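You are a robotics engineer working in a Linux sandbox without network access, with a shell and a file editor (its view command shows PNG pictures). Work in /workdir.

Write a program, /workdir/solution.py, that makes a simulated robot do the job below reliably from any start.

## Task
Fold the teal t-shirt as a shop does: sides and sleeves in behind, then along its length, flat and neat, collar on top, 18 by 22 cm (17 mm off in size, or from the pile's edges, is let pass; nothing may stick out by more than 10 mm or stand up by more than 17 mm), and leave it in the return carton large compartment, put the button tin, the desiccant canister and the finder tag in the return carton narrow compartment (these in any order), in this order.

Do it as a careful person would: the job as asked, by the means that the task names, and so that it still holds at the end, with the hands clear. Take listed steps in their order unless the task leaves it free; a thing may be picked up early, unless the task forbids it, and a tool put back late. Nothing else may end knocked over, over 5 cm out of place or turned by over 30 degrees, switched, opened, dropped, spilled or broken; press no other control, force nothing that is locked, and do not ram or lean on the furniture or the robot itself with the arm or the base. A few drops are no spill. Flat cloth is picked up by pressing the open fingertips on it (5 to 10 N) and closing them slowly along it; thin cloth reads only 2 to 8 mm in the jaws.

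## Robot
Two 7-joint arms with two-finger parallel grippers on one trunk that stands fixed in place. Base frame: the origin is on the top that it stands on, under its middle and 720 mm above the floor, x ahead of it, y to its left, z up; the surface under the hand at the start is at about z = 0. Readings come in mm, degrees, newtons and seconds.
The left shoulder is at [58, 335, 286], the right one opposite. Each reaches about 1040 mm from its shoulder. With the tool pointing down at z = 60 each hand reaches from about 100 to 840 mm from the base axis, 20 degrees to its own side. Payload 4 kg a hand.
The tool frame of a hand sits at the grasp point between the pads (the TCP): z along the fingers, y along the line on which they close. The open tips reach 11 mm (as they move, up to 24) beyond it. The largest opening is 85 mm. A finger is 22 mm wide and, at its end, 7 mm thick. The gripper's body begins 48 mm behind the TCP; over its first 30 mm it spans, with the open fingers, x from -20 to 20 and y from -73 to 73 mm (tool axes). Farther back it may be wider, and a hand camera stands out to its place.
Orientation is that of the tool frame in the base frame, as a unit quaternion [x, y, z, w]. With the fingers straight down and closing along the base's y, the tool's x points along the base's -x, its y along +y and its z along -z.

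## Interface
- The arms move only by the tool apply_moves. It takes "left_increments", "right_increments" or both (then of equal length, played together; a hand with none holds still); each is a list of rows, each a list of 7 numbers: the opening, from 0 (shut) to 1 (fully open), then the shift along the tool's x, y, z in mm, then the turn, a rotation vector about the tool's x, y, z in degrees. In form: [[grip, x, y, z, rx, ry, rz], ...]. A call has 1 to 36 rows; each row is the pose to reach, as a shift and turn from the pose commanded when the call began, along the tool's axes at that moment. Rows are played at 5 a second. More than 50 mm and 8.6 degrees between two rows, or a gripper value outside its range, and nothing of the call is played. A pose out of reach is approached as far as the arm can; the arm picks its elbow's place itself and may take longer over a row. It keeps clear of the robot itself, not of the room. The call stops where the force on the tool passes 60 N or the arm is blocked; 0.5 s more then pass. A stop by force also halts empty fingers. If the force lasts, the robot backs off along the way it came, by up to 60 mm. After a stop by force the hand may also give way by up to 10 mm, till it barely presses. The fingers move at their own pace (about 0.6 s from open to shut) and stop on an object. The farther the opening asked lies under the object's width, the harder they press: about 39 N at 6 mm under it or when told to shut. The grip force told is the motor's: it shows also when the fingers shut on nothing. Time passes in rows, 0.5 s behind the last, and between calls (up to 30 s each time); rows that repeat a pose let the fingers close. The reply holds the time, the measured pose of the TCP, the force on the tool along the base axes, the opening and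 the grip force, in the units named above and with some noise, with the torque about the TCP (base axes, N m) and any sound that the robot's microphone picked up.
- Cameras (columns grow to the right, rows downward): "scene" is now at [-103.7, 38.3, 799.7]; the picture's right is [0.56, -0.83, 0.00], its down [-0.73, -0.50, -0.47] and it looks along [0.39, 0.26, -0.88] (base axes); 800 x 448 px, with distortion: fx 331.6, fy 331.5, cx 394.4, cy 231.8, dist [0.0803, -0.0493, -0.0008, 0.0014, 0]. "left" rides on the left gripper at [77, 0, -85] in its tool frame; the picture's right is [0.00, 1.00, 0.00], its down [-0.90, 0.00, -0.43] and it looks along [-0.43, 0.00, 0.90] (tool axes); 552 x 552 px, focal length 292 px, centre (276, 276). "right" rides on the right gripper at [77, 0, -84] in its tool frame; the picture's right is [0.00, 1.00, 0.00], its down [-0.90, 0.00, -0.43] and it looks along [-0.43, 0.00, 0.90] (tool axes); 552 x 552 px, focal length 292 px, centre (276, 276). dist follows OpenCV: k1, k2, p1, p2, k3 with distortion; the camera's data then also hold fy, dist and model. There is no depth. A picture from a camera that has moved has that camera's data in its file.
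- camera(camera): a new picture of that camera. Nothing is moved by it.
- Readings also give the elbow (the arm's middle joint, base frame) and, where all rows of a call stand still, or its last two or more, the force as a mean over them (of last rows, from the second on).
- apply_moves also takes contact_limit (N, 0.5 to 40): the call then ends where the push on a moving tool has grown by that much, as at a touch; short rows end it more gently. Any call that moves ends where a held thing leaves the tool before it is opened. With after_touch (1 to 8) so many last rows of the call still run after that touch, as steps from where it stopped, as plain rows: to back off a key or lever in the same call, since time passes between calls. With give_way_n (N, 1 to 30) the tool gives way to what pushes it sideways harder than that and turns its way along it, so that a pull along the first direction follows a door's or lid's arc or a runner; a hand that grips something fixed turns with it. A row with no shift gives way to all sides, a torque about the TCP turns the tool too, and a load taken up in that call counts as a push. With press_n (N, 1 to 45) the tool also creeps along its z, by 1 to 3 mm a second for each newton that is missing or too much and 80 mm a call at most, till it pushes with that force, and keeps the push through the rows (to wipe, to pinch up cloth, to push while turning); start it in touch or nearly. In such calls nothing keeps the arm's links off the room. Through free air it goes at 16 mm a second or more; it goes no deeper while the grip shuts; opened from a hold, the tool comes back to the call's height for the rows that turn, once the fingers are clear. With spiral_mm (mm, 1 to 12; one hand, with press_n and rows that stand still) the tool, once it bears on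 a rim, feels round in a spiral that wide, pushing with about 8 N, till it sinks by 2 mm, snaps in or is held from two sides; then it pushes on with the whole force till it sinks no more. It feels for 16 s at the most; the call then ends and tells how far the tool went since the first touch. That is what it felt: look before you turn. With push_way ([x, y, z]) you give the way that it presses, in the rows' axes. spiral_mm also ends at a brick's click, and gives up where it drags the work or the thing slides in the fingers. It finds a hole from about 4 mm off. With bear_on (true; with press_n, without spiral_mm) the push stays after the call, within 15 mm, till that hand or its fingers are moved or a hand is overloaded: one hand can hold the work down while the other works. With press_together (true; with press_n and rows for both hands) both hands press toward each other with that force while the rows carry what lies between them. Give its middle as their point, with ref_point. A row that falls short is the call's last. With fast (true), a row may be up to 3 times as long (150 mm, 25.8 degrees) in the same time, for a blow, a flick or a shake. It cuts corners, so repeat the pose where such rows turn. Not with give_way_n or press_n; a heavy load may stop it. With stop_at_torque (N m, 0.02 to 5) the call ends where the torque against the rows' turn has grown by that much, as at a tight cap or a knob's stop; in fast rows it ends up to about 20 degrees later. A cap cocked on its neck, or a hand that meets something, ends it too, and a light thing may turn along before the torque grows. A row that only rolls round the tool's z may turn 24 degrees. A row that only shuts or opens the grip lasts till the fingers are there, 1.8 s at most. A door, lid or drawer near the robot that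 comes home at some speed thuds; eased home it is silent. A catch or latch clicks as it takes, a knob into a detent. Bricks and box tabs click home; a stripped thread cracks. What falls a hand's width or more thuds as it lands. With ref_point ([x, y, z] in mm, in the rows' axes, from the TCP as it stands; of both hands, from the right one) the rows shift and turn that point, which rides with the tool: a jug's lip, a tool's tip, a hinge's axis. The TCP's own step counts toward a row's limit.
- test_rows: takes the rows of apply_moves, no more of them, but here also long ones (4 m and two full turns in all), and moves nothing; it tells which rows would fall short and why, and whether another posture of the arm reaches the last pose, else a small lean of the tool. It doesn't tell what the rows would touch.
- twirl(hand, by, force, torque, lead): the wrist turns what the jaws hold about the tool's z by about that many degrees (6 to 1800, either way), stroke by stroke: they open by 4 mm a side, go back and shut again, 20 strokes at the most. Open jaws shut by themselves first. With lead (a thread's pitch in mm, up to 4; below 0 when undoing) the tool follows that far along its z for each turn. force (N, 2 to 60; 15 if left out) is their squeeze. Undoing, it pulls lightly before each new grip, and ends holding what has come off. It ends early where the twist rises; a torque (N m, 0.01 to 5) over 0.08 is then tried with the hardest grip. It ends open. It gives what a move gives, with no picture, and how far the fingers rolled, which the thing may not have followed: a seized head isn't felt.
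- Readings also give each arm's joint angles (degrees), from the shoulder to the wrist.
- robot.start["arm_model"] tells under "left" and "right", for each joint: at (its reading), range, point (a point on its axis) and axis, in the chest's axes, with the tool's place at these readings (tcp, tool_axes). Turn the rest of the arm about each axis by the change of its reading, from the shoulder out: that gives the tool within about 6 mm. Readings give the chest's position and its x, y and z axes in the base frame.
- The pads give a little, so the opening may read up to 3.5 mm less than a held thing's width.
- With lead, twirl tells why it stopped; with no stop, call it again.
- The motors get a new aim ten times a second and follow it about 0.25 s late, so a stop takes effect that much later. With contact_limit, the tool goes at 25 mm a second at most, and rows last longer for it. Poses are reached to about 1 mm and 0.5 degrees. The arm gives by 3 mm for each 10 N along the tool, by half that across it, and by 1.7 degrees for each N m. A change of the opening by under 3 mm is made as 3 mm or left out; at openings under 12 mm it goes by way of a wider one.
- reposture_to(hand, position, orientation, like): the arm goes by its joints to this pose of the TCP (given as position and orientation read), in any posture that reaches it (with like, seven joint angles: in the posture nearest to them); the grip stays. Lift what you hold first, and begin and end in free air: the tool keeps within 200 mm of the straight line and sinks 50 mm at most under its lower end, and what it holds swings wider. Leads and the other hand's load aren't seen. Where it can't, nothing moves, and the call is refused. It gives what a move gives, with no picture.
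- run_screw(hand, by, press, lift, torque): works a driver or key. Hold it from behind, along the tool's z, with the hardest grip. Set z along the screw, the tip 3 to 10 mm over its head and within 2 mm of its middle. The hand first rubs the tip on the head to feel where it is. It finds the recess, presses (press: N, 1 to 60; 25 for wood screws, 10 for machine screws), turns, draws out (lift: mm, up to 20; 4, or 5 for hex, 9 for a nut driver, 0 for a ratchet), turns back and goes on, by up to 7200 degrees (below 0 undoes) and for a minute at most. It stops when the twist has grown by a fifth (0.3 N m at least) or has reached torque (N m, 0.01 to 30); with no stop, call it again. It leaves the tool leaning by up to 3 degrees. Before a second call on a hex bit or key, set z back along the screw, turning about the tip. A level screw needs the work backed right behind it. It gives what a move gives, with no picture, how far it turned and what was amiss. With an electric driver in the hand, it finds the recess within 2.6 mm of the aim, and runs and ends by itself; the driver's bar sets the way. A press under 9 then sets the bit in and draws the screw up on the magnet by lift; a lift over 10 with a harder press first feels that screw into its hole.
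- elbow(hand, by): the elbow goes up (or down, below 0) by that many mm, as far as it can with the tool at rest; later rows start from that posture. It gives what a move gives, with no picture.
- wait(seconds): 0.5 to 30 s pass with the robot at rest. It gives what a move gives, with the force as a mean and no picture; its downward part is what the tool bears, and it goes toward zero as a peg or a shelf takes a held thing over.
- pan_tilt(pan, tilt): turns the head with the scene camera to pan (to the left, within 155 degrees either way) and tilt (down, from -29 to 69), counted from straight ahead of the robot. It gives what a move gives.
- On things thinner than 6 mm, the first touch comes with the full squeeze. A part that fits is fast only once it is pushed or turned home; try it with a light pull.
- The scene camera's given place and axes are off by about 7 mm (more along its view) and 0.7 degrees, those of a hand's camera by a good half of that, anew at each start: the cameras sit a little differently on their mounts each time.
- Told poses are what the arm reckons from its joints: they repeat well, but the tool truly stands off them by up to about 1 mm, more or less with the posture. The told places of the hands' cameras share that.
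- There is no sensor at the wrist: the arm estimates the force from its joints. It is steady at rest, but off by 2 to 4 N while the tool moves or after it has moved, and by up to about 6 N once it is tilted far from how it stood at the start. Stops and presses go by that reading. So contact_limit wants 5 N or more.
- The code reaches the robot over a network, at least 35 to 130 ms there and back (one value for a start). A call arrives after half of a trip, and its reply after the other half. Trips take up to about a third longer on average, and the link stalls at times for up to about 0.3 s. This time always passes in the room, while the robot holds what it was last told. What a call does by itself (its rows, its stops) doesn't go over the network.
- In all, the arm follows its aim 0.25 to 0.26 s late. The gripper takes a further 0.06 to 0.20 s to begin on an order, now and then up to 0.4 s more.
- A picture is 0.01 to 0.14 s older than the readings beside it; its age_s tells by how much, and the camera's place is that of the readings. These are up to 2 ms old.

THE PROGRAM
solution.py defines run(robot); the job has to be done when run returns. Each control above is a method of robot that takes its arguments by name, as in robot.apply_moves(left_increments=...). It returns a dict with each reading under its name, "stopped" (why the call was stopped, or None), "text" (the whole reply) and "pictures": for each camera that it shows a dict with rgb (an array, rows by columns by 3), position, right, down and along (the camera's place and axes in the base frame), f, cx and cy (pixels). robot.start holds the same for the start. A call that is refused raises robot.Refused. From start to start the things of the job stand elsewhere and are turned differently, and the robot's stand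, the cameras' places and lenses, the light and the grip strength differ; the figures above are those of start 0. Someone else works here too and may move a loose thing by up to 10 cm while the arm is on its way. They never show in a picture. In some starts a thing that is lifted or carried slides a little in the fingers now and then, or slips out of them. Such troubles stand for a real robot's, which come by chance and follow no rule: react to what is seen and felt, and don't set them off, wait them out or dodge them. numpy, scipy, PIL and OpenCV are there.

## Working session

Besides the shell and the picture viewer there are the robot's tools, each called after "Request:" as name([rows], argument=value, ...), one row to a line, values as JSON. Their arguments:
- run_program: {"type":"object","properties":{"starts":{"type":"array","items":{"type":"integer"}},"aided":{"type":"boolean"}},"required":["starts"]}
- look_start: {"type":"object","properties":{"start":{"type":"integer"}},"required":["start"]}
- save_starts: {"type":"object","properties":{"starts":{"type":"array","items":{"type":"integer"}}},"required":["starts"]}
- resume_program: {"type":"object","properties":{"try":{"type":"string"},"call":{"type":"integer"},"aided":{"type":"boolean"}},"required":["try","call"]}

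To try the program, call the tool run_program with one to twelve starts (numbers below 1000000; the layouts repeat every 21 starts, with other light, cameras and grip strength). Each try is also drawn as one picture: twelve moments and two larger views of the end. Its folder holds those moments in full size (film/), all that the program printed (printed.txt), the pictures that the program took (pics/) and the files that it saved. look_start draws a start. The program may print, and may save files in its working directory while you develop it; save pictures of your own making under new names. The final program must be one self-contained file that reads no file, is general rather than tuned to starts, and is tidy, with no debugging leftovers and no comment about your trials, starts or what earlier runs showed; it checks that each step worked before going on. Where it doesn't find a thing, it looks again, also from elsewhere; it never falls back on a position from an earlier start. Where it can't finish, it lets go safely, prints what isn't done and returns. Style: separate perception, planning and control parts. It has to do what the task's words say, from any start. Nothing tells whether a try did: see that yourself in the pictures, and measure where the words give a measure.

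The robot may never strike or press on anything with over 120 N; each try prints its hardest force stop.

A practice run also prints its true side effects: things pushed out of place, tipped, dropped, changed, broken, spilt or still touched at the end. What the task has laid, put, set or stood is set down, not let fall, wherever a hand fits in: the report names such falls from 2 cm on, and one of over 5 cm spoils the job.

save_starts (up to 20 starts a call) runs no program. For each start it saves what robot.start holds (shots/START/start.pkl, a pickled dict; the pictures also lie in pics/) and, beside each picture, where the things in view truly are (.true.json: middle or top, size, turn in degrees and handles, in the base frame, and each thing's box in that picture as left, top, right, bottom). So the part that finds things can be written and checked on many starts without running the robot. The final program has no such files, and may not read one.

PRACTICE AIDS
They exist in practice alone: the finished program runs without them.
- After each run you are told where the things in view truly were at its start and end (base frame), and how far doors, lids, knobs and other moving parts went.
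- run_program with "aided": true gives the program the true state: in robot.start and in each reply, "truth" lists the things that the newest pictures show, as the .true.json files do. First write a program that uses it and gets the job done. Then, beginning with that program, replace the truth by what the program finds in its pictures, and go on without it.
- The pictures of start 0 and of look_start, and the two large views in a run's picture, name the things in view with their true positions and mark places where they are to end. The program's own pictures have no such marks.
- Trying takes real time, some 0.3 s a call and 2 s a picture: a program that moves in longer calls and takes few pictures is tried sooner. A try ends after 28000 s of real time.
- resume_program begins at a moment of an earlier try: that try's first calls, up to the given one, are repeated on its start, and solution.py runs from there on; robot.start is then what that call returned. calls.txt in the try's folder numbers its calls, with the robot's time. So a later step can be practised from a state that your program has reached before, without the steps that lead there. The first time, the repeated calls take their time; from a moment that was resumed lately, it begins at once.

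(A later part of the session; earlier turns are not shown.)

```bash
cd /workdir; cat src/e_job.py
```

```text
# ------------------------------------------------------------------------------------------ job

ROUNDS, SPREADING_STEPS = 6, 90
FIRM_PINCH = 1.3


class Site:
    """The robot at its counter: the wall, the carton, and the mat where the shirt is folded."""

    def __init__(self, robot):
        angle, distance = self.locate_wall(robot)
        to_work = Rotation.from_euler("z", -angle, degrees=True)
        self.reach = Reach(robot.start, to_work, -distance)
        self.arms = Arms(robot, to_work, self.reach)
        self.carton = self.locate_carton()
        self.calibrate()
        near_side = self.carton.world(rectangle(CARTON_SIZE))[:, 0].min()
        self.mat = Frame((min(305, near_side - 203), self.reach.wall + 496), 0)
        self.room = min(near_side - self.mat.origin[0] - 178, 50)  # between the mat and the carton

    @staticmethod
    def locate_wall(robot):
        reply = robot.start
        for pan in (20, -20, 60, None):
            try:
                return find_wall(Picture(reply["pictures"]["scene"], Rotation.identity()),
                                 np.arange(-90, 90, 0.5), np.arange(250.0, 750, 6))
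            except Setback:
                if pan is None:
                    raise
                robot.pan_tilt(pan=pan, tilt=55)
                reply = robot.camera(camera="scene")

    def locate_carton(self):
        """The carton's frame as the head camera sees it, turning the head till it is found."""
        for direction, tilt in ((-20, 58), (15, 55), (-50, 60), (-20, 68)):
            self.arms.aim_head(direction, tilt)
            with suppress(Setback):
                return find_carton(self.arms.picture("scene"), (500, self.reach.wall + 380), (1100, 760))
        raise Setback("the return carton is not in view")

    def rest(self):
        return pose((70, self.reach.wall + 130), 230, 0, self.arms.poses[RIGHT][6], (-17, 0))

    def look(self, place, height, turn=-90):
        """The left camera's picture from above a place, with the right hand out of the way."""
        self.arms.move(48, left=[view_pose(place, height, turn)], right=[self.rest()])
        self.arms.unwind()
        return self.arms.picture(LEFT)

    def calibrate(self):
        """Finds the left camera's error from two opposite views of the carton, then the wall."""
        for _ in range(3):
            pictures = [self.look(self.carton.origin, 500, turn) for turn in (90, -90)]
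            with suppress(Setback):
                error = find_camera_error(pictures, self.arms.to_work, self.carton.origin)
                if length(error / (16, 16, 32)) < 1:
                    self.arms.camera_error = error
            self.see_carton()
            if self.arms.camera_error.any():
                break
        picture = self.look((300, self.reach.wall + 220), 520)
        self.reach.wall = -find_wall(picture, np.arange(-3, 3.1, 0.5),
                                     np.arange(-40, 40, 2) - self.reach.wall)[1]

    def see_carton(self):
        """Finds the carton anew from above, and returns that picture."""
        try:
            picture = self.look(self.carton.origin, 480)
            self.carton = find_carton(picture, self.carton.origin, (520, 620))
        except Setback:
            place = self.locate_carton().origin
            picture = self.look(place, 500)
            self.carton = find_carton(picture, place, (520, 620))
        return picture

    def large_compartment(self):
        """The large compartment's frame, its y away from the wall."""
        return Frame(self.carton.world((0, LARGE_MIDDLE)), wrapped(self.carton.angle, 180))

    def narrow_compartment(self):
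        return Frame(self.carton.world((0, NARROW_MIDDLE)), self.carton.angle)


class ShirtWork:
    """Spreads the shirt face down with its collar to the wall, folds it and lays it in the carton."""

    def __init__(self, site):
        self.site, self.arms, self.reach, self.mat = site, site.arms, site.reach, site.mat
        self.hints, self.pulls, self.steps_left = [], 0, SPREADING_STEPS

    def do(self):
        """Folds the shirt, anew if it does not come out well; tells whether it did."""
        for rounds_left in reversed(range(ROUNDS)):
            try:
                shirt = self.spread()
                frame = shirt.body()[0]
                for side in (1, -1):
                    shirt = self.fold_side(shirt, frame, side)
                self.carry(self.fold_length(shirt, frame, strict=rounds_left > 0))
                self.flatten()
                if self.lies_well():
                    return True
                if not rounds_left or self.steps_left < SPREADING_STEPS / 3:
                    return False
            except Setback as setback:
                print("t-shirt:", setback)
                self.put_down()
        raise Setback("the t-shirt could not be folded")

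    def survey(self, level=3):
        """The shirt as the left camera sees it from above the mat, or else from elsewhere."""
        for offset in ((0, -210), (0, 0), (330, -150)):
            picture = self.site.look(self.mat.world(offset), 580)
            with suppress(Setback):
                return Shirt(picture, level, self.mat.world((150, -150)), (1100, 760))
        raise Setback("the t-shirt is not in view")

    def aside(self, turn=0):
        return pose(self.mat.world((330, 70)), 360, turn)

    def pinch(self, **pinches):
        """Takes hold of the cloth; a hand that gets too little of it tries again, deeper and wider."""
        hands = list(pinches)
        for attempt in range(3):
            if attempt:
                self.arms.release(*pinches, rise=35)
            plans = {hand: plan_level_pinch(self.reach, hand, pinch) for hand, pinch in pinches.items()}
            for wide, *_ in plans.values():
                fingers = Frame(wide[:2], wide[3]).world(rectangle((22, wide[6] * JAW + 14)))
                if self.site.carton.gap(fingers, CARTON_SIZE).min() < 10:
                    raise Setback("the fingers would come too near to the carton")
            self.arms.pinch(plans, 45 if attempt else 120)
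            pinches = {hand: pinch.deepened() for hand, pinch in pinches.items()
                       if self.arms.width(hand) < FIRM_PINCH}
            if not pinches:
                break
        self.arms.check_hold(*hands)

    def put_down(self):
        """Takes empty hands out of the way, lowers what the others hold onto the mat, and lets go."""
        arms, poses = self.arms, self.arms.poses
        holding = [hand for hand in SIDE if arms.holds(hand)]
        for hand in set(SIDE) - set(holding):
            arms.release(hand)
            arms.move(**{hand: [self.aside() if hand == LEFT else self.site.rest()]})
        high = [hand for hand in holding if poses[hand][2] > 130]
        if high:
            arms.move(**{hand: [pose(self.mat.world((SIDE[hand] * 90, -180)), max(poses[hand][2], 300), 0),
                                pose(self.mat.world((SIDE[hand] * 110, -280)), 40, 0)] for hand in high})
        if holding:
            arms.release(*holding)

    def spread(self):
        """Works on the shirt as its state allows, till it lies flat on the mat."""
        side_lays, draws = 0, self.plan_draws(1)
        while self.steps_left:
            self.steps_left -= 1
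            shirt = self.survey()
            frame, miss, _ = shirt.body()
            flanks = [flank for flank in map(shirt.flank, (1, -1)) if flank]
            offset = self.mat.local(frame.origin)
            laid = (miss < 19 and abs(frame.angle) < 12 and length(offset) < 110
                    and len(shirt.points) > 0.76 * SHIRT_AREA and not shirt.shows_print)
            if laid and length(offset) < 25 and shirt.is_flat(1 if draws else 1.9):
                return shirt
            try:
                if (self.site.carton.gap(shirt.points, CARTON_SIZE) == 0).mean() > 0.3:
                    self.fetch_back(shirt)
                elif laid and draws:
                    self.draw_out(shirt, frame, *draws.pop(0))
                elif flanks and side_lays < 2:
                    side_lays += 1
                    way = self.lay_by_side(shirt, min(flanks, key=lambda flank: flank.miss))
                    draws = self.plan_draws(way)
                else:
                    side_lays = 0
                    self.pull_out(shirt)
            except Setback as setback:
                print("t-shirt:", setback)
                self.put_down()
        raise Setback("the t-shirt would not lie flat")

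    def plan_draws(self, way):
        """The edges by which a shirt laid along `way` is drawn round the mat, and where to."""
        beyond = way * self.beyond(way)
        circuit = [("shoulders", (beyond, -42)), (-way, (0, -42)), ("hem", (0, 0))]
        return circuit + [(way, (beyond, 0))] + circuit

    def beyond(self, way):
        return self.site.room if way > 0 else np.clip(self.mat.origin[0] - 255, 0, 50)

    def fetch_back(self, shirt):
        """Lifts the shirt out of the carton, and lays it on the mat."""
        goal = self.site.large_compartment()
        inside = shirt.points[goal.gap(shirt.points, LARGE_SIZE - 110) == 0]
        if not len(inside):
            return self.pull_out(shirt)
        pinch = Pinch(inside[shirt.depth(inside).argmax()], goal.angle - 90, 0.6)
        plan = [changed(each, CARTON_FLOOR + 1) for each in plan_pinch(self.reach, LEFT, pinch)]
        self.arms.pinch({LEFT: plan}, 120)
        self.arms.check_hold(LEFT)
        self.arms.draw(left=[pose(goal.world((-30, -30)), 420, -90)])
        self.put_down()

    def pull_out(self, shirt):
        """Hangs the shirt by a tip, takes the tip farthest from it too, and lays it out by both."""
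        arms, mat = self.arms, self.mat
        tip, inward = choose_tip(shirt, self.reach, self.site.carton, self.hints)
        spot, self.hints = tip + 24 * unit(inward), [(tip, -1)]
        turn = self.reach.turn_for(RIGHT, spot, inward, 20)
        arms.move(left=[self.aside()])
        self.pinch(right=Pinch(spot, turn, 0.6))
        top, end = mat.world((195 + 0.75 * (mat.origin[0] - 305), -100)), np.array([80, mat.origin[1] - 360])
        final = -60 if abs(wrapped(turn - inward)) < 90 else 120
        low = 560 - length(top - end)
        arms.draw(right=[pose(spot + (0, -20), 180, turn), pose(top - (40, 20), 400, final)]
                  + 3 * [pose(top, 560, final)])
        arms.draw(right=[pose((top + end) / 2, (560 + low) / 2, final), pose(end, low, final)],
                  left=[self.aside(-45), pose(mat.world((270, 10)), 380, -90)])

        arms.move(48, left=[view_pose(top + (-90, -60), 480, -90)])
        rope = Shirt(arms.picture(LEFT), 3, top + (-150, -100), (700, 600))
        tip, inward = rope.tip(length(rope.rim - end))
        spot = tip + 19 * unit(inward)
        turn = self.reach.turn_for(LEFT, spot, inward + 90, -45)
        span = min(0.95 * (length(spot - end) + 0.75 * low), 430)
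        self.pinch(left=Pinch(spot, turn, 0.44, inward))

        lack = 50 - self.site.room
        left = mat.world((152 - 2 * lack, -65))
        right, hang = left - span * unit(18 + 0.3 * lack), np.array([left[0] + 80, self.reach.wall + 85])
        arms.draw(left=[pose(tip + (0, -30), 180, turn)] + 3 * [pose(hang, 350, turn)],
                  right=[pose(end + (15, 0), 220, final)] + 3 * [pose(hang + (-span, 15), 350, final)])
        arms.draw(left=[pose(left + (40, -170), 180, turn), pose(left, 11, turn)],
                  right=[pose(right + (35, -90), 180, final), pose(right, 20, final)])
        arms.release(LEFT, RIGHT, grip=0.4)
        self.pulls += 1
        self.hints = [(left, 1 if self.pulls % 3 else -1), (right, -1)]

    def lay_by_side(self, shirt, flank):
        """Hangs the shirt by a hem corner and the cuff above it, and lays it down on its print."""
        side, sleeve, hem, _ = flank
        limit = self.reach.bearing(RIGHT, sleeve.world((side * CUFF[0], CUFF[1]))) + 150
        self.pinch(left=side_pinch(shirt, hem, side, -PINCH_DEPTH, -90),
                   right=side_pinch(shirt, sleeve, side, CUFF[1] + 4, min(90, limit - sleeve.angle)))
        turns, now = {LEFT: -90, RIGHT: 90}, dict(self.arms.poses)
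        inward = side * unit(hem.angle)
        self.arms.draw(**{hand: [pose(now[hand][:2] - (z - 370) * inward, z - 280, now[hand][3])]
                          + 3 * [pose(self.mat.world((120, y - 10)), z, turns[hand])]
                          for hand, y, z in ((LEFT, -PINCH_DEPTH, 451), (RIGHT, CUFF[1], 540))})
        hanging = Shirt(self.arms.picture("scene"), 300, self.mat.world((150, -200)), (700, 700))
        way = -1 if hanging.shows_print else 1
        self.arms.draw(36, **plan_side_lay(self.mat, turns, way, self.beyond(way)))
        self.hints, self.pulls = [], 0
        self.arms.release(LEFT, RIGHT)
        return way

    def draw_out(self, shirt, frame, edge, offset):
        """Takes an edge with both hands, and draws the shirt smooth over the counter by it."""
        holds, goal = plan_holds(shirt, frame, edge), Frame(self.mat.world(offset), 0)
        self.pinch(**{hand: pinch for hand, (pinch, _) in holds.items()})
        ways = {}
        for hand, (pinch, place) in holds.items():
            now, end, turn = self.arms.poses[hand], goal.world(place), pinch.turn - frame.angle
            ways[hand] = [pose(now[:2] + part * (end - now[:2]), z, turn, lean=now[4:6])
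                          for part, z in ((0.25, 20), (0.9, 16), (1, 7))]
        self.arms.draw(16, **ways)
        self.arms.release(LEFT, RIGHT, grip=0.35)

    def fold_side(self, shirt, frame, side):
        """Turns one side with its sleeve onto the back."""
        pinches, arcs = {}, {}
        for hand, y, turn, line in ((LEFT, -16, -90, 86), (RIGHT, CUFF[1] + 14, 90, 84)):
            pinches[hand] = side_pinch(shirt, frame, side, y, turn)
            x = frame.local(pinches[hand].spot)[0]
            arcs[hand] = plan_fold(frame, (x, y), (2 * side * line - x, y), turn, (25 * side, 0))
        self.pinch(**pinches)
        self.arms.draw(30, **arcs)
        self.arms.release(LEFT, RIGHT, grip=0.35)
        shirt = self.survey(level=6)
        reaches = [[each * shirt.edge(frame, 0, each, y, 40) for y in (-40, -130, -220, -310)]
                   for each in {1, side}]
        if abs(np.mean(reaches, 0) - 88).max() > (13 if side > 0 else 9):
            raise Setback("the side fold is off its line")
        return shirt

    def fold_length(self, strip, frame, strict):
        """Lifts the hem, which draws the strip clear of the wall, and turns it over onto the collar."""
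        middle = np.mean([strip.edge(frame, 0, side, y) for side in (1, -1) for y in (-60, -200, -340)])
        frame = Frame(frame.world((middle, 0)), frame.angle)
        self.pinch(**plan_hem_pinches(strip, frame))
        self.arms.draw(30, **plan_pair_way(frame, HEM_HOLDS,
                                           [(-28, 60), (-15, 170), (-80, 180), (-145, 168)]))
        collar = Shirt(self.arms.picture(LEFT), 3, frame.world((0, -350)), (320, 240))
        end = collar.edge(frame, 1, -1, 0, 4) + HEM_DEPTH + 14
        self.arms.draw(30, **plan_pair_way(frame, HEM_HOLDS,
                                           [(end + 118, 155), (end + 55, 120), (end + 15, 70), (end, 22)]))
        self.arms.release(LEFT, RIGHT)
        place = self.mat.world((0, -240))
        pile = Pile(self.site.look(place, 450), 12, place)
        if strict and (abs(pile.size - PILE_SIZE - (5, 8)).max() > 19 or pile.fill < 0.83):
            raise Setback("the halves do not lie on each other")
        return pile

    def carry(self, pile):
        """Takes the pile by hem and collar together, and lays it in the carton with the collar up."""
        self.site.see_carton()
        frame, y = pile.frame, 58 - pile.size[1] / 2
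        pinches = plan_corner_pinches(pile, y)
        holds = {hand: (frame.local(pinch.spot)[0], 0, -4 * SIDE[hand]) for hand, pinch in pinches.items()}
        self.arms.move(48, **{hand: [pose(frame.world((110 * side, y)), 200, pinches[hand].turn)]
                              for hand, side in SIDE.items()})
        self.arms.prepare({hand: plan_pinch(self.reach, hand, pinch) for hand, pinch in pinches.items()})
        self.pinch(**pinches)
        self.arms.draw(30, **plan_pair_way(frame, holds, [(y + 15, 70)]))
        self.arms.draw(30, **plan_pair_way(frame, holds, [(y + 85, 170), (y + 105, 265)]))
        goal = self.site.large_compartment()
        self.arms.draw(40, **plan_pair_way(goal, holds, 3 * [(-175, 265)]))
        self.arms.draw(25, **plan_pair_way(goal, holds,
                                           [(-175, 190), (-75, 165), (3, 115), (47, 55), (60, 18)]))
        self.arms.release(LEFT, RIGHT)

    def see_pile(self):
        """The pile in the carton, and whether it lies within the large compartment."""
        picture, goal = self.site.see_carton(), self.site.large_compartment()
        pile = Pile(picture, 16, goal.origin)
        return pile, goal.gap(pile.rim, LARGE_SIZE).max() < 4

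    def flatten(self):
        """Strokes the shoulders smooth where they were held, and pats the pile flat."""
        pile, within = self.see_pile()
        if not within or abs(pile.size - PILE_SIZE).max() > 40:
            raise Setback("the pile has not landed well in the carton")
        self.arms.move(30, left=plan_strokes(self.reach, pile))
        self.arms.move(48, left=plan_pats(pile))

    def lies_well(self):
        pile, within = self.see_pile()
        print(f"t-shirt: pile of {pile.size[0]:.0f} by {pile.size[1]:.0f} mm, "
              f"{pile.sticks_out():.0f} mm stick out")
        return (within and pile.shows_chest() and pile.fill > 0.87 and pile.sticks_out() <= 10
                and abs(pile.size - PILE_SIZE - 1).max() <= 15)


class ThingWork:
    """Puts one small thing in the narrow compartment with the left hand."""

    def __init__(self, site, thing):
        self.site, self.arms, self.reach = site, site.arms, site.reach
        self.thing = self.shape = thing

    def do(self):
        """Puts the thing in, unless it is there; tells whether it is seen there in the end."""
        for rounds_left in reversed(range(ROUNDS)):
            try:
                frame, others = self.search()
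                if self.is_in(frame):
                    return True
                if rounds_left:
                    self.put_in(self.pick_up(frame, others))
            except Setback as setback:
                print(self.thing.name + ":", setback)
                self.arms.let_go(LEFT)
                # From now on, allow for its having fallen on its side.
                self.shape = self.thing._replace(length=max(self.thing.length, self.thing.height))
        return False

    def is_in(self, frame):
        return self.site.narrow_compartment().gap(frame.origin, NARROW_SIZE - 14) == 0

    def find(self, picture, thing, place, size):
        return find_thing(picture, thing, place, size, self.site.carton, self.reach.wall)

    def search(self):
        """The thing's frame and the outlines of the things near it."""
        picture = self.site.see_carton()
        frame = self.find(picture, self.thing, self.site.narrow_compartment().origin, (300, 300))
        if frame and self.is_in(frame):
            return frame, []
        for offset in ((-70, 150), (90, 170), (-220, 60), (-350, -150), (0, -250)):
            place = self.site.carton.world(offset)
            picture = self.site.look(place, 470, self.reach.turn_for(LEFT, place, 90, -90))
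            frames = {each: self.find(picture, each, place, (700, 500)) for each in THINGS}
            if frames[self.thing]:
                return frames[self.thing], [frame.world(polyline(rectangle((each.length, each.width)), 5))
                                            for each, frame in frames.items() if frame and each != self.thing]
        raise Setback("it is not in view")

    def pick_up(self, frame, others):
        """Takes the thing after a close look, as it may have been moved; returns the grasp."""
        arms, thing = self.arms, self.thing
        obstacles = np.vstack(others + [self.site.carton.world(polyline(rectangle(CARTON_SIZE), 5))])
        for _ in range(4):
            grasp = plan_grasp(self.reach, self.shape, frame, obstacles)
            arms.approach(left=[changed(arms.poses[LEFT], 0, grasp[6]), changed(grasp, 70)])
            seen = self.find(arms.picture(LEFT), thing, frame.origin, (300, 300))
            if seen is None:
                raise Setback("it is no longer where it was")
            moved, frame = length(seen.origin - frame.origin), seen
            if moved < 8:
                break
        grasp[:2] = frame.origin
        arms.approach(left=[changed(grasp, 40)])
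        if arms.move(contact_limit=10, left=[grasp]):
            raise Setback("a finger met something")
        arms.move(left=3 * [changed(grasp, 0, 0)])
        self.check_hold()
        arms.move(30, left=[changed(grasp, CARTON_HEIGHT + 12, 0)])
        self.check_hold()
        return grasp

    def check_hold(self):
        if self.arms.width(LEFT) < self.thing.width - 6:
            raise Setback("it is not in the fingers")

    def put_in(self, grasp):
        """Sets the thing down in its slot or, if it does not go in as it is held, on the mat."""
        site, thing = self.site, self.thing
        slot = Frame(site.narrow_compartment().world((thing.slot, 0)), site.carton.angle)
        crosswise = thing.length if self.arms.width(LEFT) < thing.length - 8 else thing.width
        if crosswise > NARROW_SIZE[1] - 14 or not self.set_down(grasp, slot, CARTON_FLOOR):
            self.set_down(grasp, Frame(site.mat.world((120, -120)), 0), 0)
        self.arms.open_and_rise(LEFT)

    def set_down(self, grasp, spot, floor):
        """Carries the thing over the carton's rim, and lowers it; tells whether it got down."""
        setting, height = plan_setting(self.reach, grasp, spot, floor), grasp[2] + CARTON_HEIGHT + 12
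        self.arms.move(30, left=[changed(each, height - each[2], 0)
                                 for each in (self.arms.poses[LEFT], setting)])
        self.check_hold()
        self.arms.move(contact_limit=7, left=[changed(setting, -2, 0)])
        return self.arms.poses[LEFT][2] < setting[2] + 12


def do_job(site, done):
    """The shirt first, then the small things; a second round sees that all is still in place."""
    shirt_work = ShirtWork(site)
    done["teal t-shirt"] = shirt_work.do()
    for _ in range(2):
        for thing in THINGS:
            done[thing.name] = ThingWork(site, thing).do()
    done["teal t-shirt"] = shirt_work.lies_well()


def run(robot):
    done = dict.fromkeys(["teal t-shirt"] + [thing.name for thing in THINGS], False)
    site = None
    try:
        site = Site(robot)
        do_job(site, done)
    except (Setback, robot.Refused) as reason:
        print("stopped:", reason)
        for hand in SIDE if site else ():
            with suppress(Setback):
                site.arms.let_go(hand)
    undone = [name for name in done if not done[name]]
    print("not done: " + ", ".join(undone) if undone else "done")
```

```bash
cd /workdir; ls runs/040_start109 runs/040_start109/film; for s in 100 101 102 103 104 105 106 107 108 109 110 111; do echo "== $s"; cat runs/040_start$s/printed.txt; tail -1 runs/040_start$s/calls.txt; done; nproc
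```

```text
runs/040_start109:
calls.txt
film
film.png
pics
printed.txt
solution.py

runs/040_start109/film:
00_0s.png
01_27s.png
02_67s.png
03_98s.png
04_127s.png
05_157s.png
06_226s.png
07_281s.png
08_351s.png
09_439s.png
10_608s.png
11_706s.png
== 100
t-shirt: the side fold is off its line
t-shirt: pile of 183 by 218 mm, 5 mm stick out
t-shirt: pile of 183 by 217 mm, 4 mm stick out
done
213 453.0 s camera
== 101
t-shirt: pile of 193 by 223 mm, 10 mm stick out
t-shirt: pile of 193 by 224 mm, 11 mm stick out
not done: teal t-shirt
193 384.3 s camera
== 102
t-shirt: pile of 188 by 215 mm, 2 mm stick out
t-shirt: pile of 188 by 216 mm, 2 mm stick out
done
167 337.1 s camera
== 103
t-shirt: pile of 193 by 217 mm, 4 mm stick out
t-shirt: pile of 193 by 217 mm, 3 mm stick out
done
165 327.4 s camera
== 104
the right arm keeps its posture: it found no way there; nothing moved
t-shirt: pile of 203 by 225 mm, 23 mm stick out
t-shirt: pile of 180 by 217 mm, 6 mm stick out
desiccant canister: stopped in row 7 (left hand): the held thing left the tool; the commanded pose is now the measured one
t-shirt: pile of 180 by 217 mm, 6 mm stick out
done
491 1173.1 s camera
== 105
t-shirt: pile of 186 by 216 mm, 3 mm stick out
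button tin: it is not in the fingers
t-shirt: pile of 186 by 216 mm, 3 mm stick out
done
206 411.1 s camera
== 106
t-shirt: pile of 184 by 214 mm, 3 mm stick out
t-shirt: pile of 184 by 213 mm, 4 mm stick out
done
164 335.1 s camera
== 107
t-shirt: pile of 181 by 219 mm, 11 mm stick out
t-shirt: the left hand has no hold of the t-shirt
t-shirt: pile of 202 by 225 mm, 10 mm stick out
t-shirt: stopped in row 18 (right hand): the held thing left the tool; the commanded pose is now the measured one
t-shirt: pile of 188 by 219 mm, 6 mm stick out
t-shirt: pile of 187 by 218 mm, 7 mm stick out
done
835 2032.0 s camera
== 108
t-shirt: pile of 183 by 219 mm, 6 mm stick out
t-shirt: pile of 183 by 219 mm, 6 mm stick out
done
202 393.1 s camera
== 109
t-shirt: pile of 188 by 218 mm, 9 mm stick out
button tin: stopped in row 8 (left hand): the held thing left the tool; the commanded pose is now the measured one
button tin: it is not in view
button tin: it is not in view
button tin: it is not in view
button tin: it is not in view
button tin: it is not in view
finder tag: it is not in the fingers
button tin: it is not in view
button tin: it is not in view
button tin: it is not in view
button tin: it is not in view
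button tin: it is not in view
button tin: it is not in view
t-shirt: pile of 188 by 218 mm, 9 mm stick out
not done: button tin
380 705.5 s camera
== 110
t-shirt: pile of 189 by 217 mm, 4 mm stick out
t-shirt: pile of 189 by 217 mm, 4 mm stick out
done
166 341.1 s camera
== 111
t-shirt: pile of 186 by 221 mm, 5 mm stick out
t-shirt: pile of 186 by 222 mm, 6 mm stick out
done
201 392.0 s camera
2
```

View /workdir/runs/040_start109/film.png

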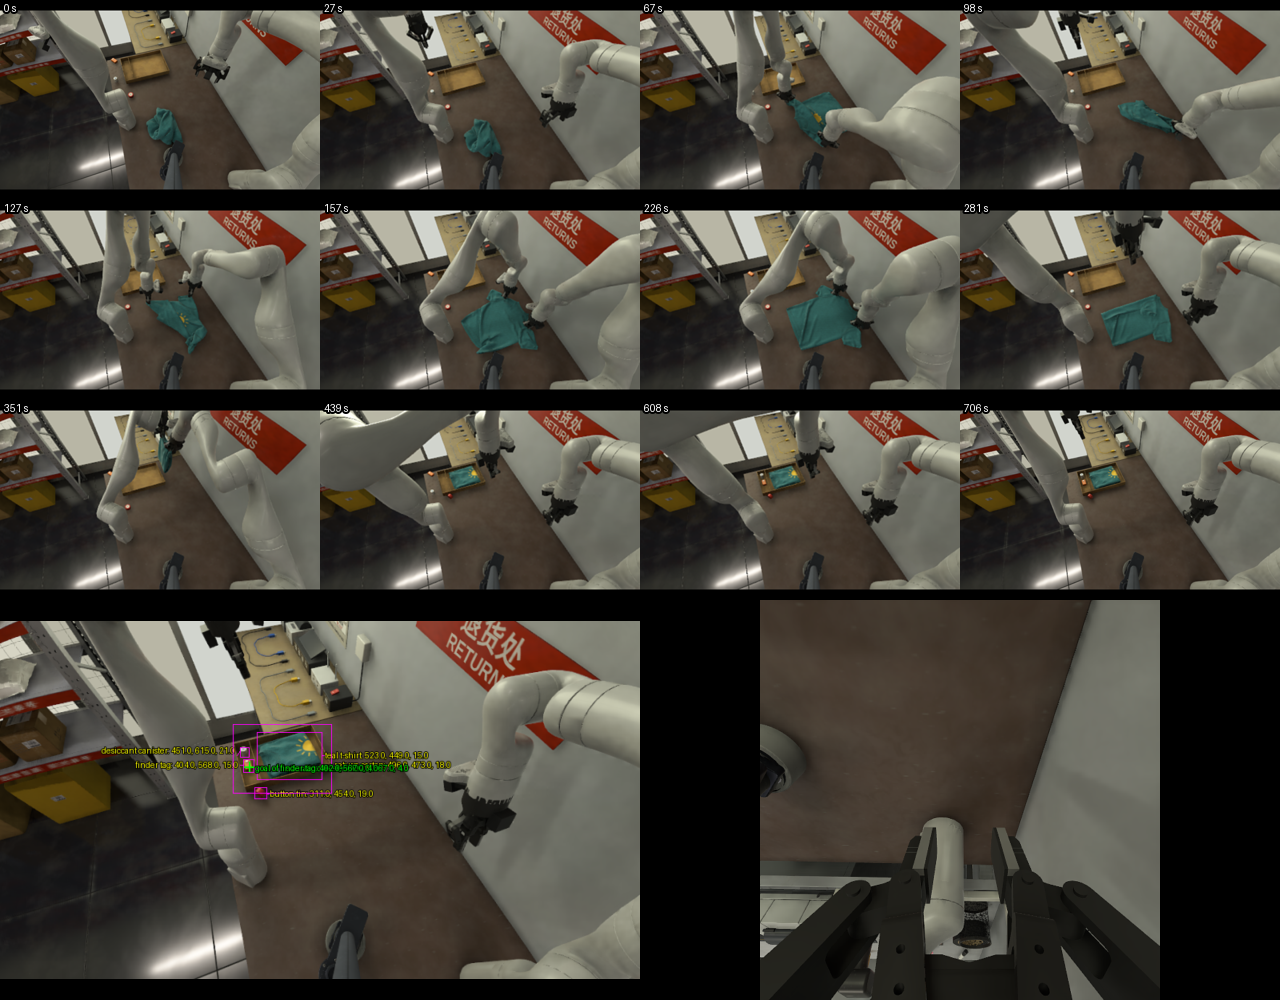

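```bash
cd /workdir; python - <<'E'
import glob, cv2, numpy as np
tiles=[]
for s in range(100,112):
    f=sorted(glob.glob(f'runs/040_start{s}/pics/*_left.png'))[-1]
    im=cv2.imread(f)[60:400,106:446]
    im=cv2.resize(im,(450,450),interpolation=cv2.INTER_CUBIC)
    cv2.putText(im,str(s),(5,25),0,0.9,(0,255,255),2)
    tiles.append(im)
cv2.imwrite('/tmp/ends040.png',np.vstack([np.hstack(tiles[i:i+4]) for i in range(0,12,4)]))
E
sed -n '175,215p' runs/040_start109/calls.txt; cat src/c_planning.py
```

```text
175 396.0 s apply_moves
176 398.2 s apply_moves
177 399.8 s apply_moves
178 400.8 s apply_moves
179 402.9 s apply_moves
180 404.9 s apply_moves
181 406.6 s apply_moves
182 406.7 s camera
183 408.4 s apply_moves
184 408.5 s camera
185 410.3 s apply_moves
186 410.4 s camera
187 413.5 s apply_moves
188 413.6 s camera
189 415.6 s apply_moves
190 420.5 s reposture_to
191 420.6 s camera
192 423.8 s apply_moves
193 423.9 s camera
194 426.7 s apply_moves
195 429.3 s reposture_to
196 429.4 s camera
197 431.1 s apply_moves
198 431.2 s camera
199 432.8 s apply_moves
200 432.9 s camera
201 436.0 s apply_moves
202 436.1 s camera
203 438.9 s apply_moves
204 442.6 s reposture_to
205 442.8 s camera
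206 446.0 s apply_moves
207 446.1 s camera
208 448.1 s apply_moves
209 450.7 s reposture_to
210 450.8 s camera
211 453.1 s apply_moves
212 453.1 s camera
213 454.9 s apply_moves
214 455.0 s camera
215 457.5 s apply_moves
# ------------------------------------------------------------------------------------- planning
# A pose is the array (u, v, z, turn, lean u, lean v, grip): the point between the fingertips, the
# heading of the hand's camera side, the fingers' lean from straight down, and the opening (0 to 1).

JAW = 85.0
PINCH_DEPTH = 18.0
HEM_DEPTH = 28.0
ELBOW_ROOM = 110.0
HEM_HOLDS = {LEFT: (56, 0, -10), RIGHT: (-56, 0, 14)}
CAMERA_FROM_TIPS = np.array([77.0, 0.0, -110.0])


def pose(place, z, turn, grip=0.0, lean=(0, 0)):
    return np.array([*place, z, turn, *lean, grip], float)


def changed(base, rise=0, grip=None):
    return pose(base[:2], base[2] + rise, base[3], base[6] if grip is None else grip, base[4:6])


def orientation(turn, lean):
    lean = np.radians(lean)
    tilt = np.stack([lean[..., 1], -lean[..., 0], 0 * lean[..., 0]], -1)
    return Rotation.from_rotvec(tilt) * Rotation.from_euler("xz", [180, turn], degrees=True)


def tip_reach(grip):
    """How far the fingertips reach beyond the tool's centre point."""
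    return np.interp(grip, [0.25, 0.5, 0.75, 1.0], [24.7, 22.6, 18.8, 12.3])


def view_pose(place, height, turn):
    """The pose that has the hand's camera above a place, looking nearly straight down."""
    lean = 10 * unit(turn)
    tips = np.array([*place, height]) - orientation(turn, lean).apply(CAMERA_FROM_TIPS)
    return pose(tips[:2], tips[2], turn, 0, lean)


def in_rows(start, waypoints, step):
    """Cuts the ways of the hands, played together, into rows that the robot accepts."""
    rows = []
    for end in waypoints:
        change = end - start
        travel = length(change[:, :3]) + 0.45 * length(change[:, 4:6]) + 27 * abs(change[:, 6])
        count = max(travel.max() / step, length(change[:, 3:6]).max() / 8, 1)
        rows.extend(np.linspace(start, end, int(np.ceil(count - 1e-6)) + 1)[1:])
        start = end
    return rows


def tool_frame(each):
    """Place and rotation of the tool's centre point in a pose."""
    rotation = orientation(each[3], each[4:6])
    return each[:3] - rotation.apply([0, 0, tip_reach(each[6])]), rotation


class Linkage:
    """An arm's joints in the work frame. The robot turns them by as little as each step needs."""

    def __init__(self, start, to_work, hand):
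        model, chest = start["arm_model"][hand], np.array(start["chest position"])
        self.readings, self.limits = np.array(model["at"]), np.transpose(model["range"])
        self.points = to_work.apply(np.vstack([model["point"], model["tcp"]]) + chest)
        self.axes = to_work.apply(model["axis"] / length(model["axis"])[:, None])
        self.tool_axes = to_work.apply(model["tool_axes"]).T

    def at(self, joints):
        """The points on the joints with the tool's last, the tool's axes and the Jacobian."""
        turns = Rotation.from_rotvec(self.axes * (joints - self.readings)[:, None], degrees=True)
        points, axes, total = [self.points[0]], [], np.eye(3)
        for turn, axis, link in zip(turns.as_matrix(), self.axes, np.diff(self.points, axis=0)):
            total = total @ turn
            axes.append(total @ axis)
            points.append(points[-1] + total @ link)
        levers = np.cross(axes, points[-1] - np.array(points[:-1]))
        return points, total @ self.tool_axes, np.hstack([levers, 300 * np.array(axes)]).T

    def toward(self, joints, place, axes):
        points, now, jacobian = self.at(joints)
        miss = np.r_[place - points[-1], 300 * Rotation.from_matrix(axes @ now.T).as_rotvec()]
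        step = jacobian.T @ np.linalg.solve(jacobian @ jacobian.T + 100 * np.eye(6), miss)
        return np.clip(joints + np.degrees(step), *self.limits)

    def swung(self, joints, angle):
        """The joints with the elbow swung round by about that angle, and the tool where it is."""
        points, axes, _ = self.at(joints)
        for _ in range(int(abs(angle) / 3)):
            free = np.linalg.svd(self.at(joints)[2])[2][-1]
            step = 3 * np.sign(angle * free[2]) * free / abs(free).max()
            joints = self.toward(joints + step, points[-1], axes)
        return joints

    def untwisted(self, joints):
        """The joints with the upper arm's roll taken out, and the tool where it is."""
        points, axes, _ = self.at(joints)
        joints = joints - (joints[2], 0, 0, 0, joints[4], 0, 0)
        for _ in range(40):
            joints = self.toward(joints * (1, 1, 0, 1, 1, 1, 1), points[-1], axes)
        return joints

    def least_v(self, joints, rows):
        """How far toward the wall the elbow will come while the hand follows the rows."""
        least = self.at(joints)[0][3][1]
        for place, rotation in map(tool_frame, rows):
            for _ in range(2):
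                joints = self.toward(joints, place, rotation.as_matrix())
            least = min(least, self.at(joints)[0][3][1])
        return least


class Reach:
    """Leans a hand just enough to keep its arm within its limits and clear of the room."""

    LEANS = np.array([(u, v) for u in range(-75, 76, 3) for v in range(-75, 76, 3)], float)
    HULL = np.array([(x, y, -72) for x in (-20, 20) for y in (-70, 70)]
                    + [(x, y, -134) for x in (-42, 42) for y in (-62, 62)]
                    + [(98, y, -109) for y in (-20, 20)]
                    + [(x, y, -194) for x in (-45, 85) for y in (-48, 48)], float)

    def __init__(self, start, to_work, wall):
        self.wall = wall
        self.linkages = {hand: Linkage(start, to_work, hand) for hand in SIDE}
        self.shoulders = {hand: linkage.points[1] for hand, linkage in self.linkages.items()}
        self.links = length(np.diff(self.linkages[LEFT].points[1::2], axis=0)) + (0, 0, tip_reach(0))

    def bearing(self, hand, place):
        return heading(np.asarray(place[:2]) - self.shoulders[hand][:2])

    def turn_for(self, hand, place, axis, liked):
        """The turn along an axis, either way, that the wrist allows and that is nearest `liked`."""
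        bearing = self.bearing(hand, place)
        turns = [axis + 180 * k for k in range(-3, 4) if abs(axis + 180 * k - bearing) < 150]
        return min(turns, key=lambda turn: abs(turn - liked))

    def strain(self, hand, tips, turn, leans):
        """By how much the arm would break its limits, for each of the leans."""
        upper, fore, palm = self.links
        axes = orientation(turn, leans).as_matrix()
        fingers, shoulder = axes[..., 2], self.shoulders[hand]
        wrist = tips - palm * fingers
        span, radius = length(wrist - shoulder), length((wrist - shoulder)[:, :2])
        outward = (wrist - shoulder)[:, :2] / radius[:, None]
        rise = (np.arctan2(wrist[:, 2] - shoulder[2], radius)
                + np.arccos(np.clip((upper ** 2 + span ** 2 - fore ** 2) / (2 * upper * span), -1, 1)))
        elbow = shoulder + upper * np.c_[np.cos(rise)[:, None] * outward, np.sin(rise)]
        forearm = (wrist - elbow) / length(wrist - elbow)[:, None]
        bend = np.degrees(np.arccos(np.clip((forearm * fingers).sum(1), -1, 1)))
        hull = tips + np.einsum("nij,kj->kni", axes, self.HULL)
        faults = [272 - span, span - 712, 150 - radius, 3 * (bend - 108), 85 - wrist[:, 2],
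                  self.wall + 95 - wrist[:, 1], self.wall + 100 - elbow[:, 1],
                  shoulder[0] - 100 - elbow[:, 0] if hand == RIGHT else 0 * span,
                  100 - length(wrist[:, :2]), 80 - length((elbow + wrist)[:, :2] / 2),
                  *(self.wall + 12 - hull[..., 1]), *(12 - hull[..., 2]), *(62 - length(hull[..., :2])),
                  *np.minimum(350 - hull[..., 2], 65 - length(hull[..., :2] - self.shoulders[LEFT][:2]))]
        if hand == RIGHT and tips[1] < self.wall + 218:
            # With a straight wrist the elbow can swing out, and here the wall is next to it.
            slant = [np.degrees(np.arctan2((way[:, :2] * outward).sum(1), -way[:, 2]))
                     for way in (forearm, fingers)]
            faults.append(3 * (18 - slant[0] + slant[1]))
        return np.clip(faults, 0, None).sum(0)

    def settled(self, hand, wanted, slack=0, level=False):
        """The wanted pose, with the nearest lean at which the arm can take it.

        With `level`, a lean that keeps both fingertips at one height is preferred.
        """
        if self.strain(hand, wanted[:3], wanted[3], wanted[None, 4:6])[0] <= slack:
            return wanted
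        cost = (5 * self.strain(hand, wanted[:3], wanted[3], self.LEANS) + length(self.LEANS - wanted[4:6])
                + 4 * level * abs(self.LEANS @ unit(wanted[3] + 90)))
        return pose(wanted[:2], wanted[2], wanted[3], wanted[6], self.LEANS[cost.argmin()])

    def swing_for(self, hand, joints, rows):
        """By how much to swing the elbow round first, so that the rows don't lead it to the wall."""
        linkage, options = self.linkages[hand], []
        for angle in (0, 15, -15, 30, -30, 45, -45, 75, -75):
            least = linkage.least_v(linkage.swung(joints, angle), rows)
            if least > self.wall + ELBOW_ROOM:
                return angle
            options.append((least - abs(angle) / 3, angle))
        return max(options)[1]

    def rows(self, poses, ways, step):
        """Rows (row, hand, pose) that lead from the present poses along the ways."""
        def settled(steps, slack):
            return [np.array([self.settled(hand, each, slack) for hand, each in zip(ways, both)])
                    for both in steps]

        start = np.array([poses[hand] for hand in ways])
        rows = in_rows(start, settled(zip(*ways.values()), 3), step)
        return in_rows(start, settled(rows, 15), step + 1)


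class Pinch(namedtuple("Pinch", "spot turn grip inward lean thickness", defaults=(None, (0, 0), 0))):
    """Where and how to take hold of cloth; `thickness` is that of the layers under the inner finger."""

    def swivelled(self, by):
        return self._replace(turn=self.turn + by, inward=None if self.inward is None else self.inward + by)

    def deepened(self):
        shift = 0 if self.inward is None else 7 * unit(self.inward)
        return self._replace(spot=self.spot + shift, grip=min(self.grip + 0.13, 1))


def plan_pinch(reach, hand, pinch):
    """The poses of fingers that stand on the cloth and close on a spot, from open to shut.

    With `inward`, the heading from the cloth's edge into it, the inner finger stays on the spot
    while the outer one sweeps the edge up against it. On thick cloth the hand leans over as it
    shuts, to keep the outer finger on the counter.
    """
    def touching(opening, thickness=0):
        half, inward = opening * JAW / 2, 0 if pinch.inward is None else unit(pinch.inward)
        leaning = lean + inward * min(np.degrees(thickness / (2 * half + 3)), 22)
        x, y, _ = orientation(pinch.turn, leaning).as_matrix().T
        pad = np.sign((y[:2] * inward).sum())
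        outer_raised = np.clip(-pad * half * y[2], 0, 2)
        height = 11 * abs(x[2]) + half * abs(y[2]) - outer_raised - thickness / 2
        return pose(pinch.spot - pad * half * y[:2], height, pinch.turn, opening, leaning)

    lean = np.array(pinch.lean, float)
    for opening in (0, pinch.grip):
        lean = reach.settled(hand, touching(opening), level=True)[4:6]
    openings = np.linspace(pinch.grip, 0, int(11 * pinch.grip) + 1)
    return [touching(opening, pinch.thickness) for opening in openings]


def plan_level_pinch(reach, hand, pinch):
    """The pinch's poses, turned where the arm would else lean a fingertip off the counter."""
    def awkwardness(plan):
        turn, lean = plan[0][3], plan[0][4:6]
        return max(12, length(lean) / 3, abs(lean @ unit(turn + 90)))

    return min((plan_pinch(reach, hand, pinch.swivelled(by)) for by in (0, 35, -35)), key=awkwardness)


def side_pinch(shirt, frame, side, y, turn):
    """A pinch of the shirt's side edge, at that distance from the hem."""
    spot = frame.world((shirt.edge(frame, 0, side, y, 9) - side * PINCH_DEPTH, y))
    return Pinch(spot, turn + frame.angle, 0.44, frame.angle + 90 + 90 * side)


def plan_holds(shirt, frame, edge):
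    """For each hand a pinch on an edge of the shirt, and its place in the flat shirt's frame.

    The edge is "hem", "shoulders", or a side: 1 toward the carton, -1 toward the robot.
    """
    def hem_corner(side, turn):
        y = rim[np.argmax(rim @ (side, 1)), 1] - PINCH_DEPTH
        return side_pinch(shirt, frame, side, y, turn), (side * (HEM_CORNER[0] - 15), -PINCH_DEPTH)

    def cuff(side):
        y = rim[np.argmax(rim @ (side, -0.2)), 1] + 6
        return side_pinch(shirt, frame, side, y, 90), (side * (CUFF[0] - 17), CUFF[1] + 6)

    def shoulder(side):
        x, inward = side * (SHOULDER[0] - 15), frame.angle + 90 + 20 * side
        spot = frame.world((x, shirt.edge(frame, 1, -1, x, 3) + PINCH_DEPTH + 4))
        return Pinch(spot, inward - 90, 0.46, inward), (x + side * 6, SHOULDER[1] + 12)

    rim = frame.local(shirt.rim)
    if edge == "hem":
        return {LEFT: hem_corner(1, -90), RIGHT: hem_corner(-1, 90)}
    if edge == "shoulders":
        return {LEFT: shoulder(1), RIGHT: shoulder(-1)}
    return {LEFT: hem_corner(edge, -90), RIGHT: cuff(edge)}


def choose_tip(shirt, reach, carton, hints):
    """The tip that stands out best, handy for the right arm; hints are places to seek (1) or shun (-1)."""
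    scores = (length(shirt.rim - shirt.middle) + 250 * shirt.pointedness()
              - 0.3 * length(shirt.rim - reach.shoulders[RIGHT][:2])
              - 600 * (carton.gap(shirt.rim, CARTON_SIZE) < 50))
    for place, liking in hints:
        scores += 300 * liking * (length(shirt.rim - place) < 100)
    return shirt.tip(scores)


def plan_side_lay(mat, turns, way, beyond):
    """Lays a shirt that hangs by a hem corner and a cuff across the mat, along u (way: 1 or -1).

    The hands trail the far side over the counter as it lands, so that nothing stays tucked under,
    and end that far beyond the mat.
    """
    def at(hand, y, along, z, lean=0):
        u, v = mat.world((way * along, y - 10))
        return pose((max(u, 100) if hand == LEFT else u, v), z, turns[hand], lean=(-way * lean, 0))

    hem = [(-195, 451), (-195, 411), (-195, 386), (-170, 305), (-80, 275), (20, 180),
           (85 + beyond, 60), (144 + beyond, 12, 10)]
    cuff = [(-270, 540), (-270, 500), (-200, 475), (-120, 400), (-30, 320), (70, 215),
            (165 + beyond, 70), (234 + beyond, 12, 10)]
    return {LEFT: [at(LEFT, -PINCH_DEPTH, *point) for point in hem],
            RIGHT: [at(RIGHT, CUFF[1], *point) for point in cuff]}


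def plan_fold(frame, start, end, turn, final_lean):
    """An arc that turns the cloth over, from one point of the frame to another."""
    across = np.subtract(end, start)
    return [pose(frame.world(start + across * (1 - np.cos(np.pi * part)) / 2),
                 0.375 * length(across) * np.sin(np.pi * part) + 8 * part + 2, turn + frame.angle,
                 lean=part * turned(final_lean, frame.angle))
            for part in (0.12, 0.27, 0.42, 0.57, 0.72, 0.87, 1)]


def plan_pair_way(frame, holds, points):
    """The way of two hands that keep their holds (x, turn, lean) in a frame, by its (y, z)."""
    return {hand: [pose(frame.world((x, y)), z, frame.angle + turn, lean=turned((lean, 0), frame.angle))
                   for y, z in points] for hand, (x, turn, lean) in holds.items()}


def plan_hem_pinches(strip, frame):
    """Two pinches of the strip's hem, each on a side that is folded in."""
    return {hand: Pinch(frame.world((x, strip.edge(frame, 1, 1, x) - HEM_DEPTH)), frame.angle + turn, 0.56,
                        frame.angle - 90, turned((lean, -2), frame.angle))
            for hand, (x, turn, lean) in HEM_HOLDS.items()}


def plan_corner_pinches(pile, y):
    """Two pinches of the pile's open end, each on the side folds of both its halves."""
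    frame = pile.frame
    return {hand: Pinch(frame.world((pile.edge(frame, 0, side, y, 20) - side * 22, y)), frame.angle, 0.86,
                        frame.angle + 90, turned((-3 * side, 0), frame.angle), 5)
            for hand, side in SIDE.items()}


def plan_strokes(reach, pile):
    """At each shoulder one finger holds the pile down, while the other strokes it outward."""
    way = []
    for x in (58, -58):
        spot = pile.frame.world((x, pile.size[1] / 2 - 74))
        pinch = Pinch(spot, pile.frame.angle, 0.74, pile.frame.angle - 90)
        stroke = [changed(each, CARTON_FLOOR + 4) for each in plan_pinch(reach, LEFT, pinch)[-3::-1]]
        way += [changed(stroke[0], 55), changed(stroke[0], 12), *stroke, stroke[-1], changed(stroke[-1], 55)]
    return way


def plan_pats(pile):
    """Presses the folded end and the middle of the pile flat with both fingertips."""
    way = []
    for x, y in [(46, 0.15), (-46, 0.15), (-46, -0.05), (46, -0.05), (46, -0.26), (-46, -0.26),
                 (-46, -0.42), (46, -0.42)]:
        down = pose(pile.frame.world((x, y * pile.size[1])), CARTON_FLOOR + 8, pile.frame.angle - 90, 0.5)
        way += [changed(down, 42), down, down, changed(down, 38)]
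    return way


def plan_grasp(reach, thing, frame, obstacles):
    """The left hand's pose round a small thing, with the most room for its fingers."""
    round_thing = thing.length == thing.width
    options = []
    for across in range(0, 180, 15) if round_thing else (0, 90):
        width = thing.length if across == 0 else thing.width
        turn = reach.turn_for(LEFT, frame.origin, frame.angle + across + 90, -45)
        for play in (22, 16, 10):
            grip = (width + play) / JAW
            grasp = reach.settled(LEFT, pose(frame.origin, 0.3 * thing.height + 2, turn, grip))
            room = Frame(frame.origin, turn).gap(obstacles, (22, width + play + 22)).min()
            cost = (6 * max(0, 7 - room) - play + 3 * abs(grasp[4:6] @ unit(turn + 90))
                    + abs(turn + 45) / 60 + 22 * (across != 0 and not round_thing))
            options.append((cost, grasp))
    return min(options, key=lambda option: option[0])[1]


def plan_setting(reach, grasp, spot, floor):
    """The pose that stands a grasped thing upright on a spot, with the fingers along its x."""
    turn = reach.turn_for(LEFT, spot.origin, spot.angle + 90, grasp[3])
    lean = turned(grasp[4:6], turn - grasp[3])
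    return pose(spot.origin + 0.25 * lean, grasp[2] + floor, turn, 0, lean)
```

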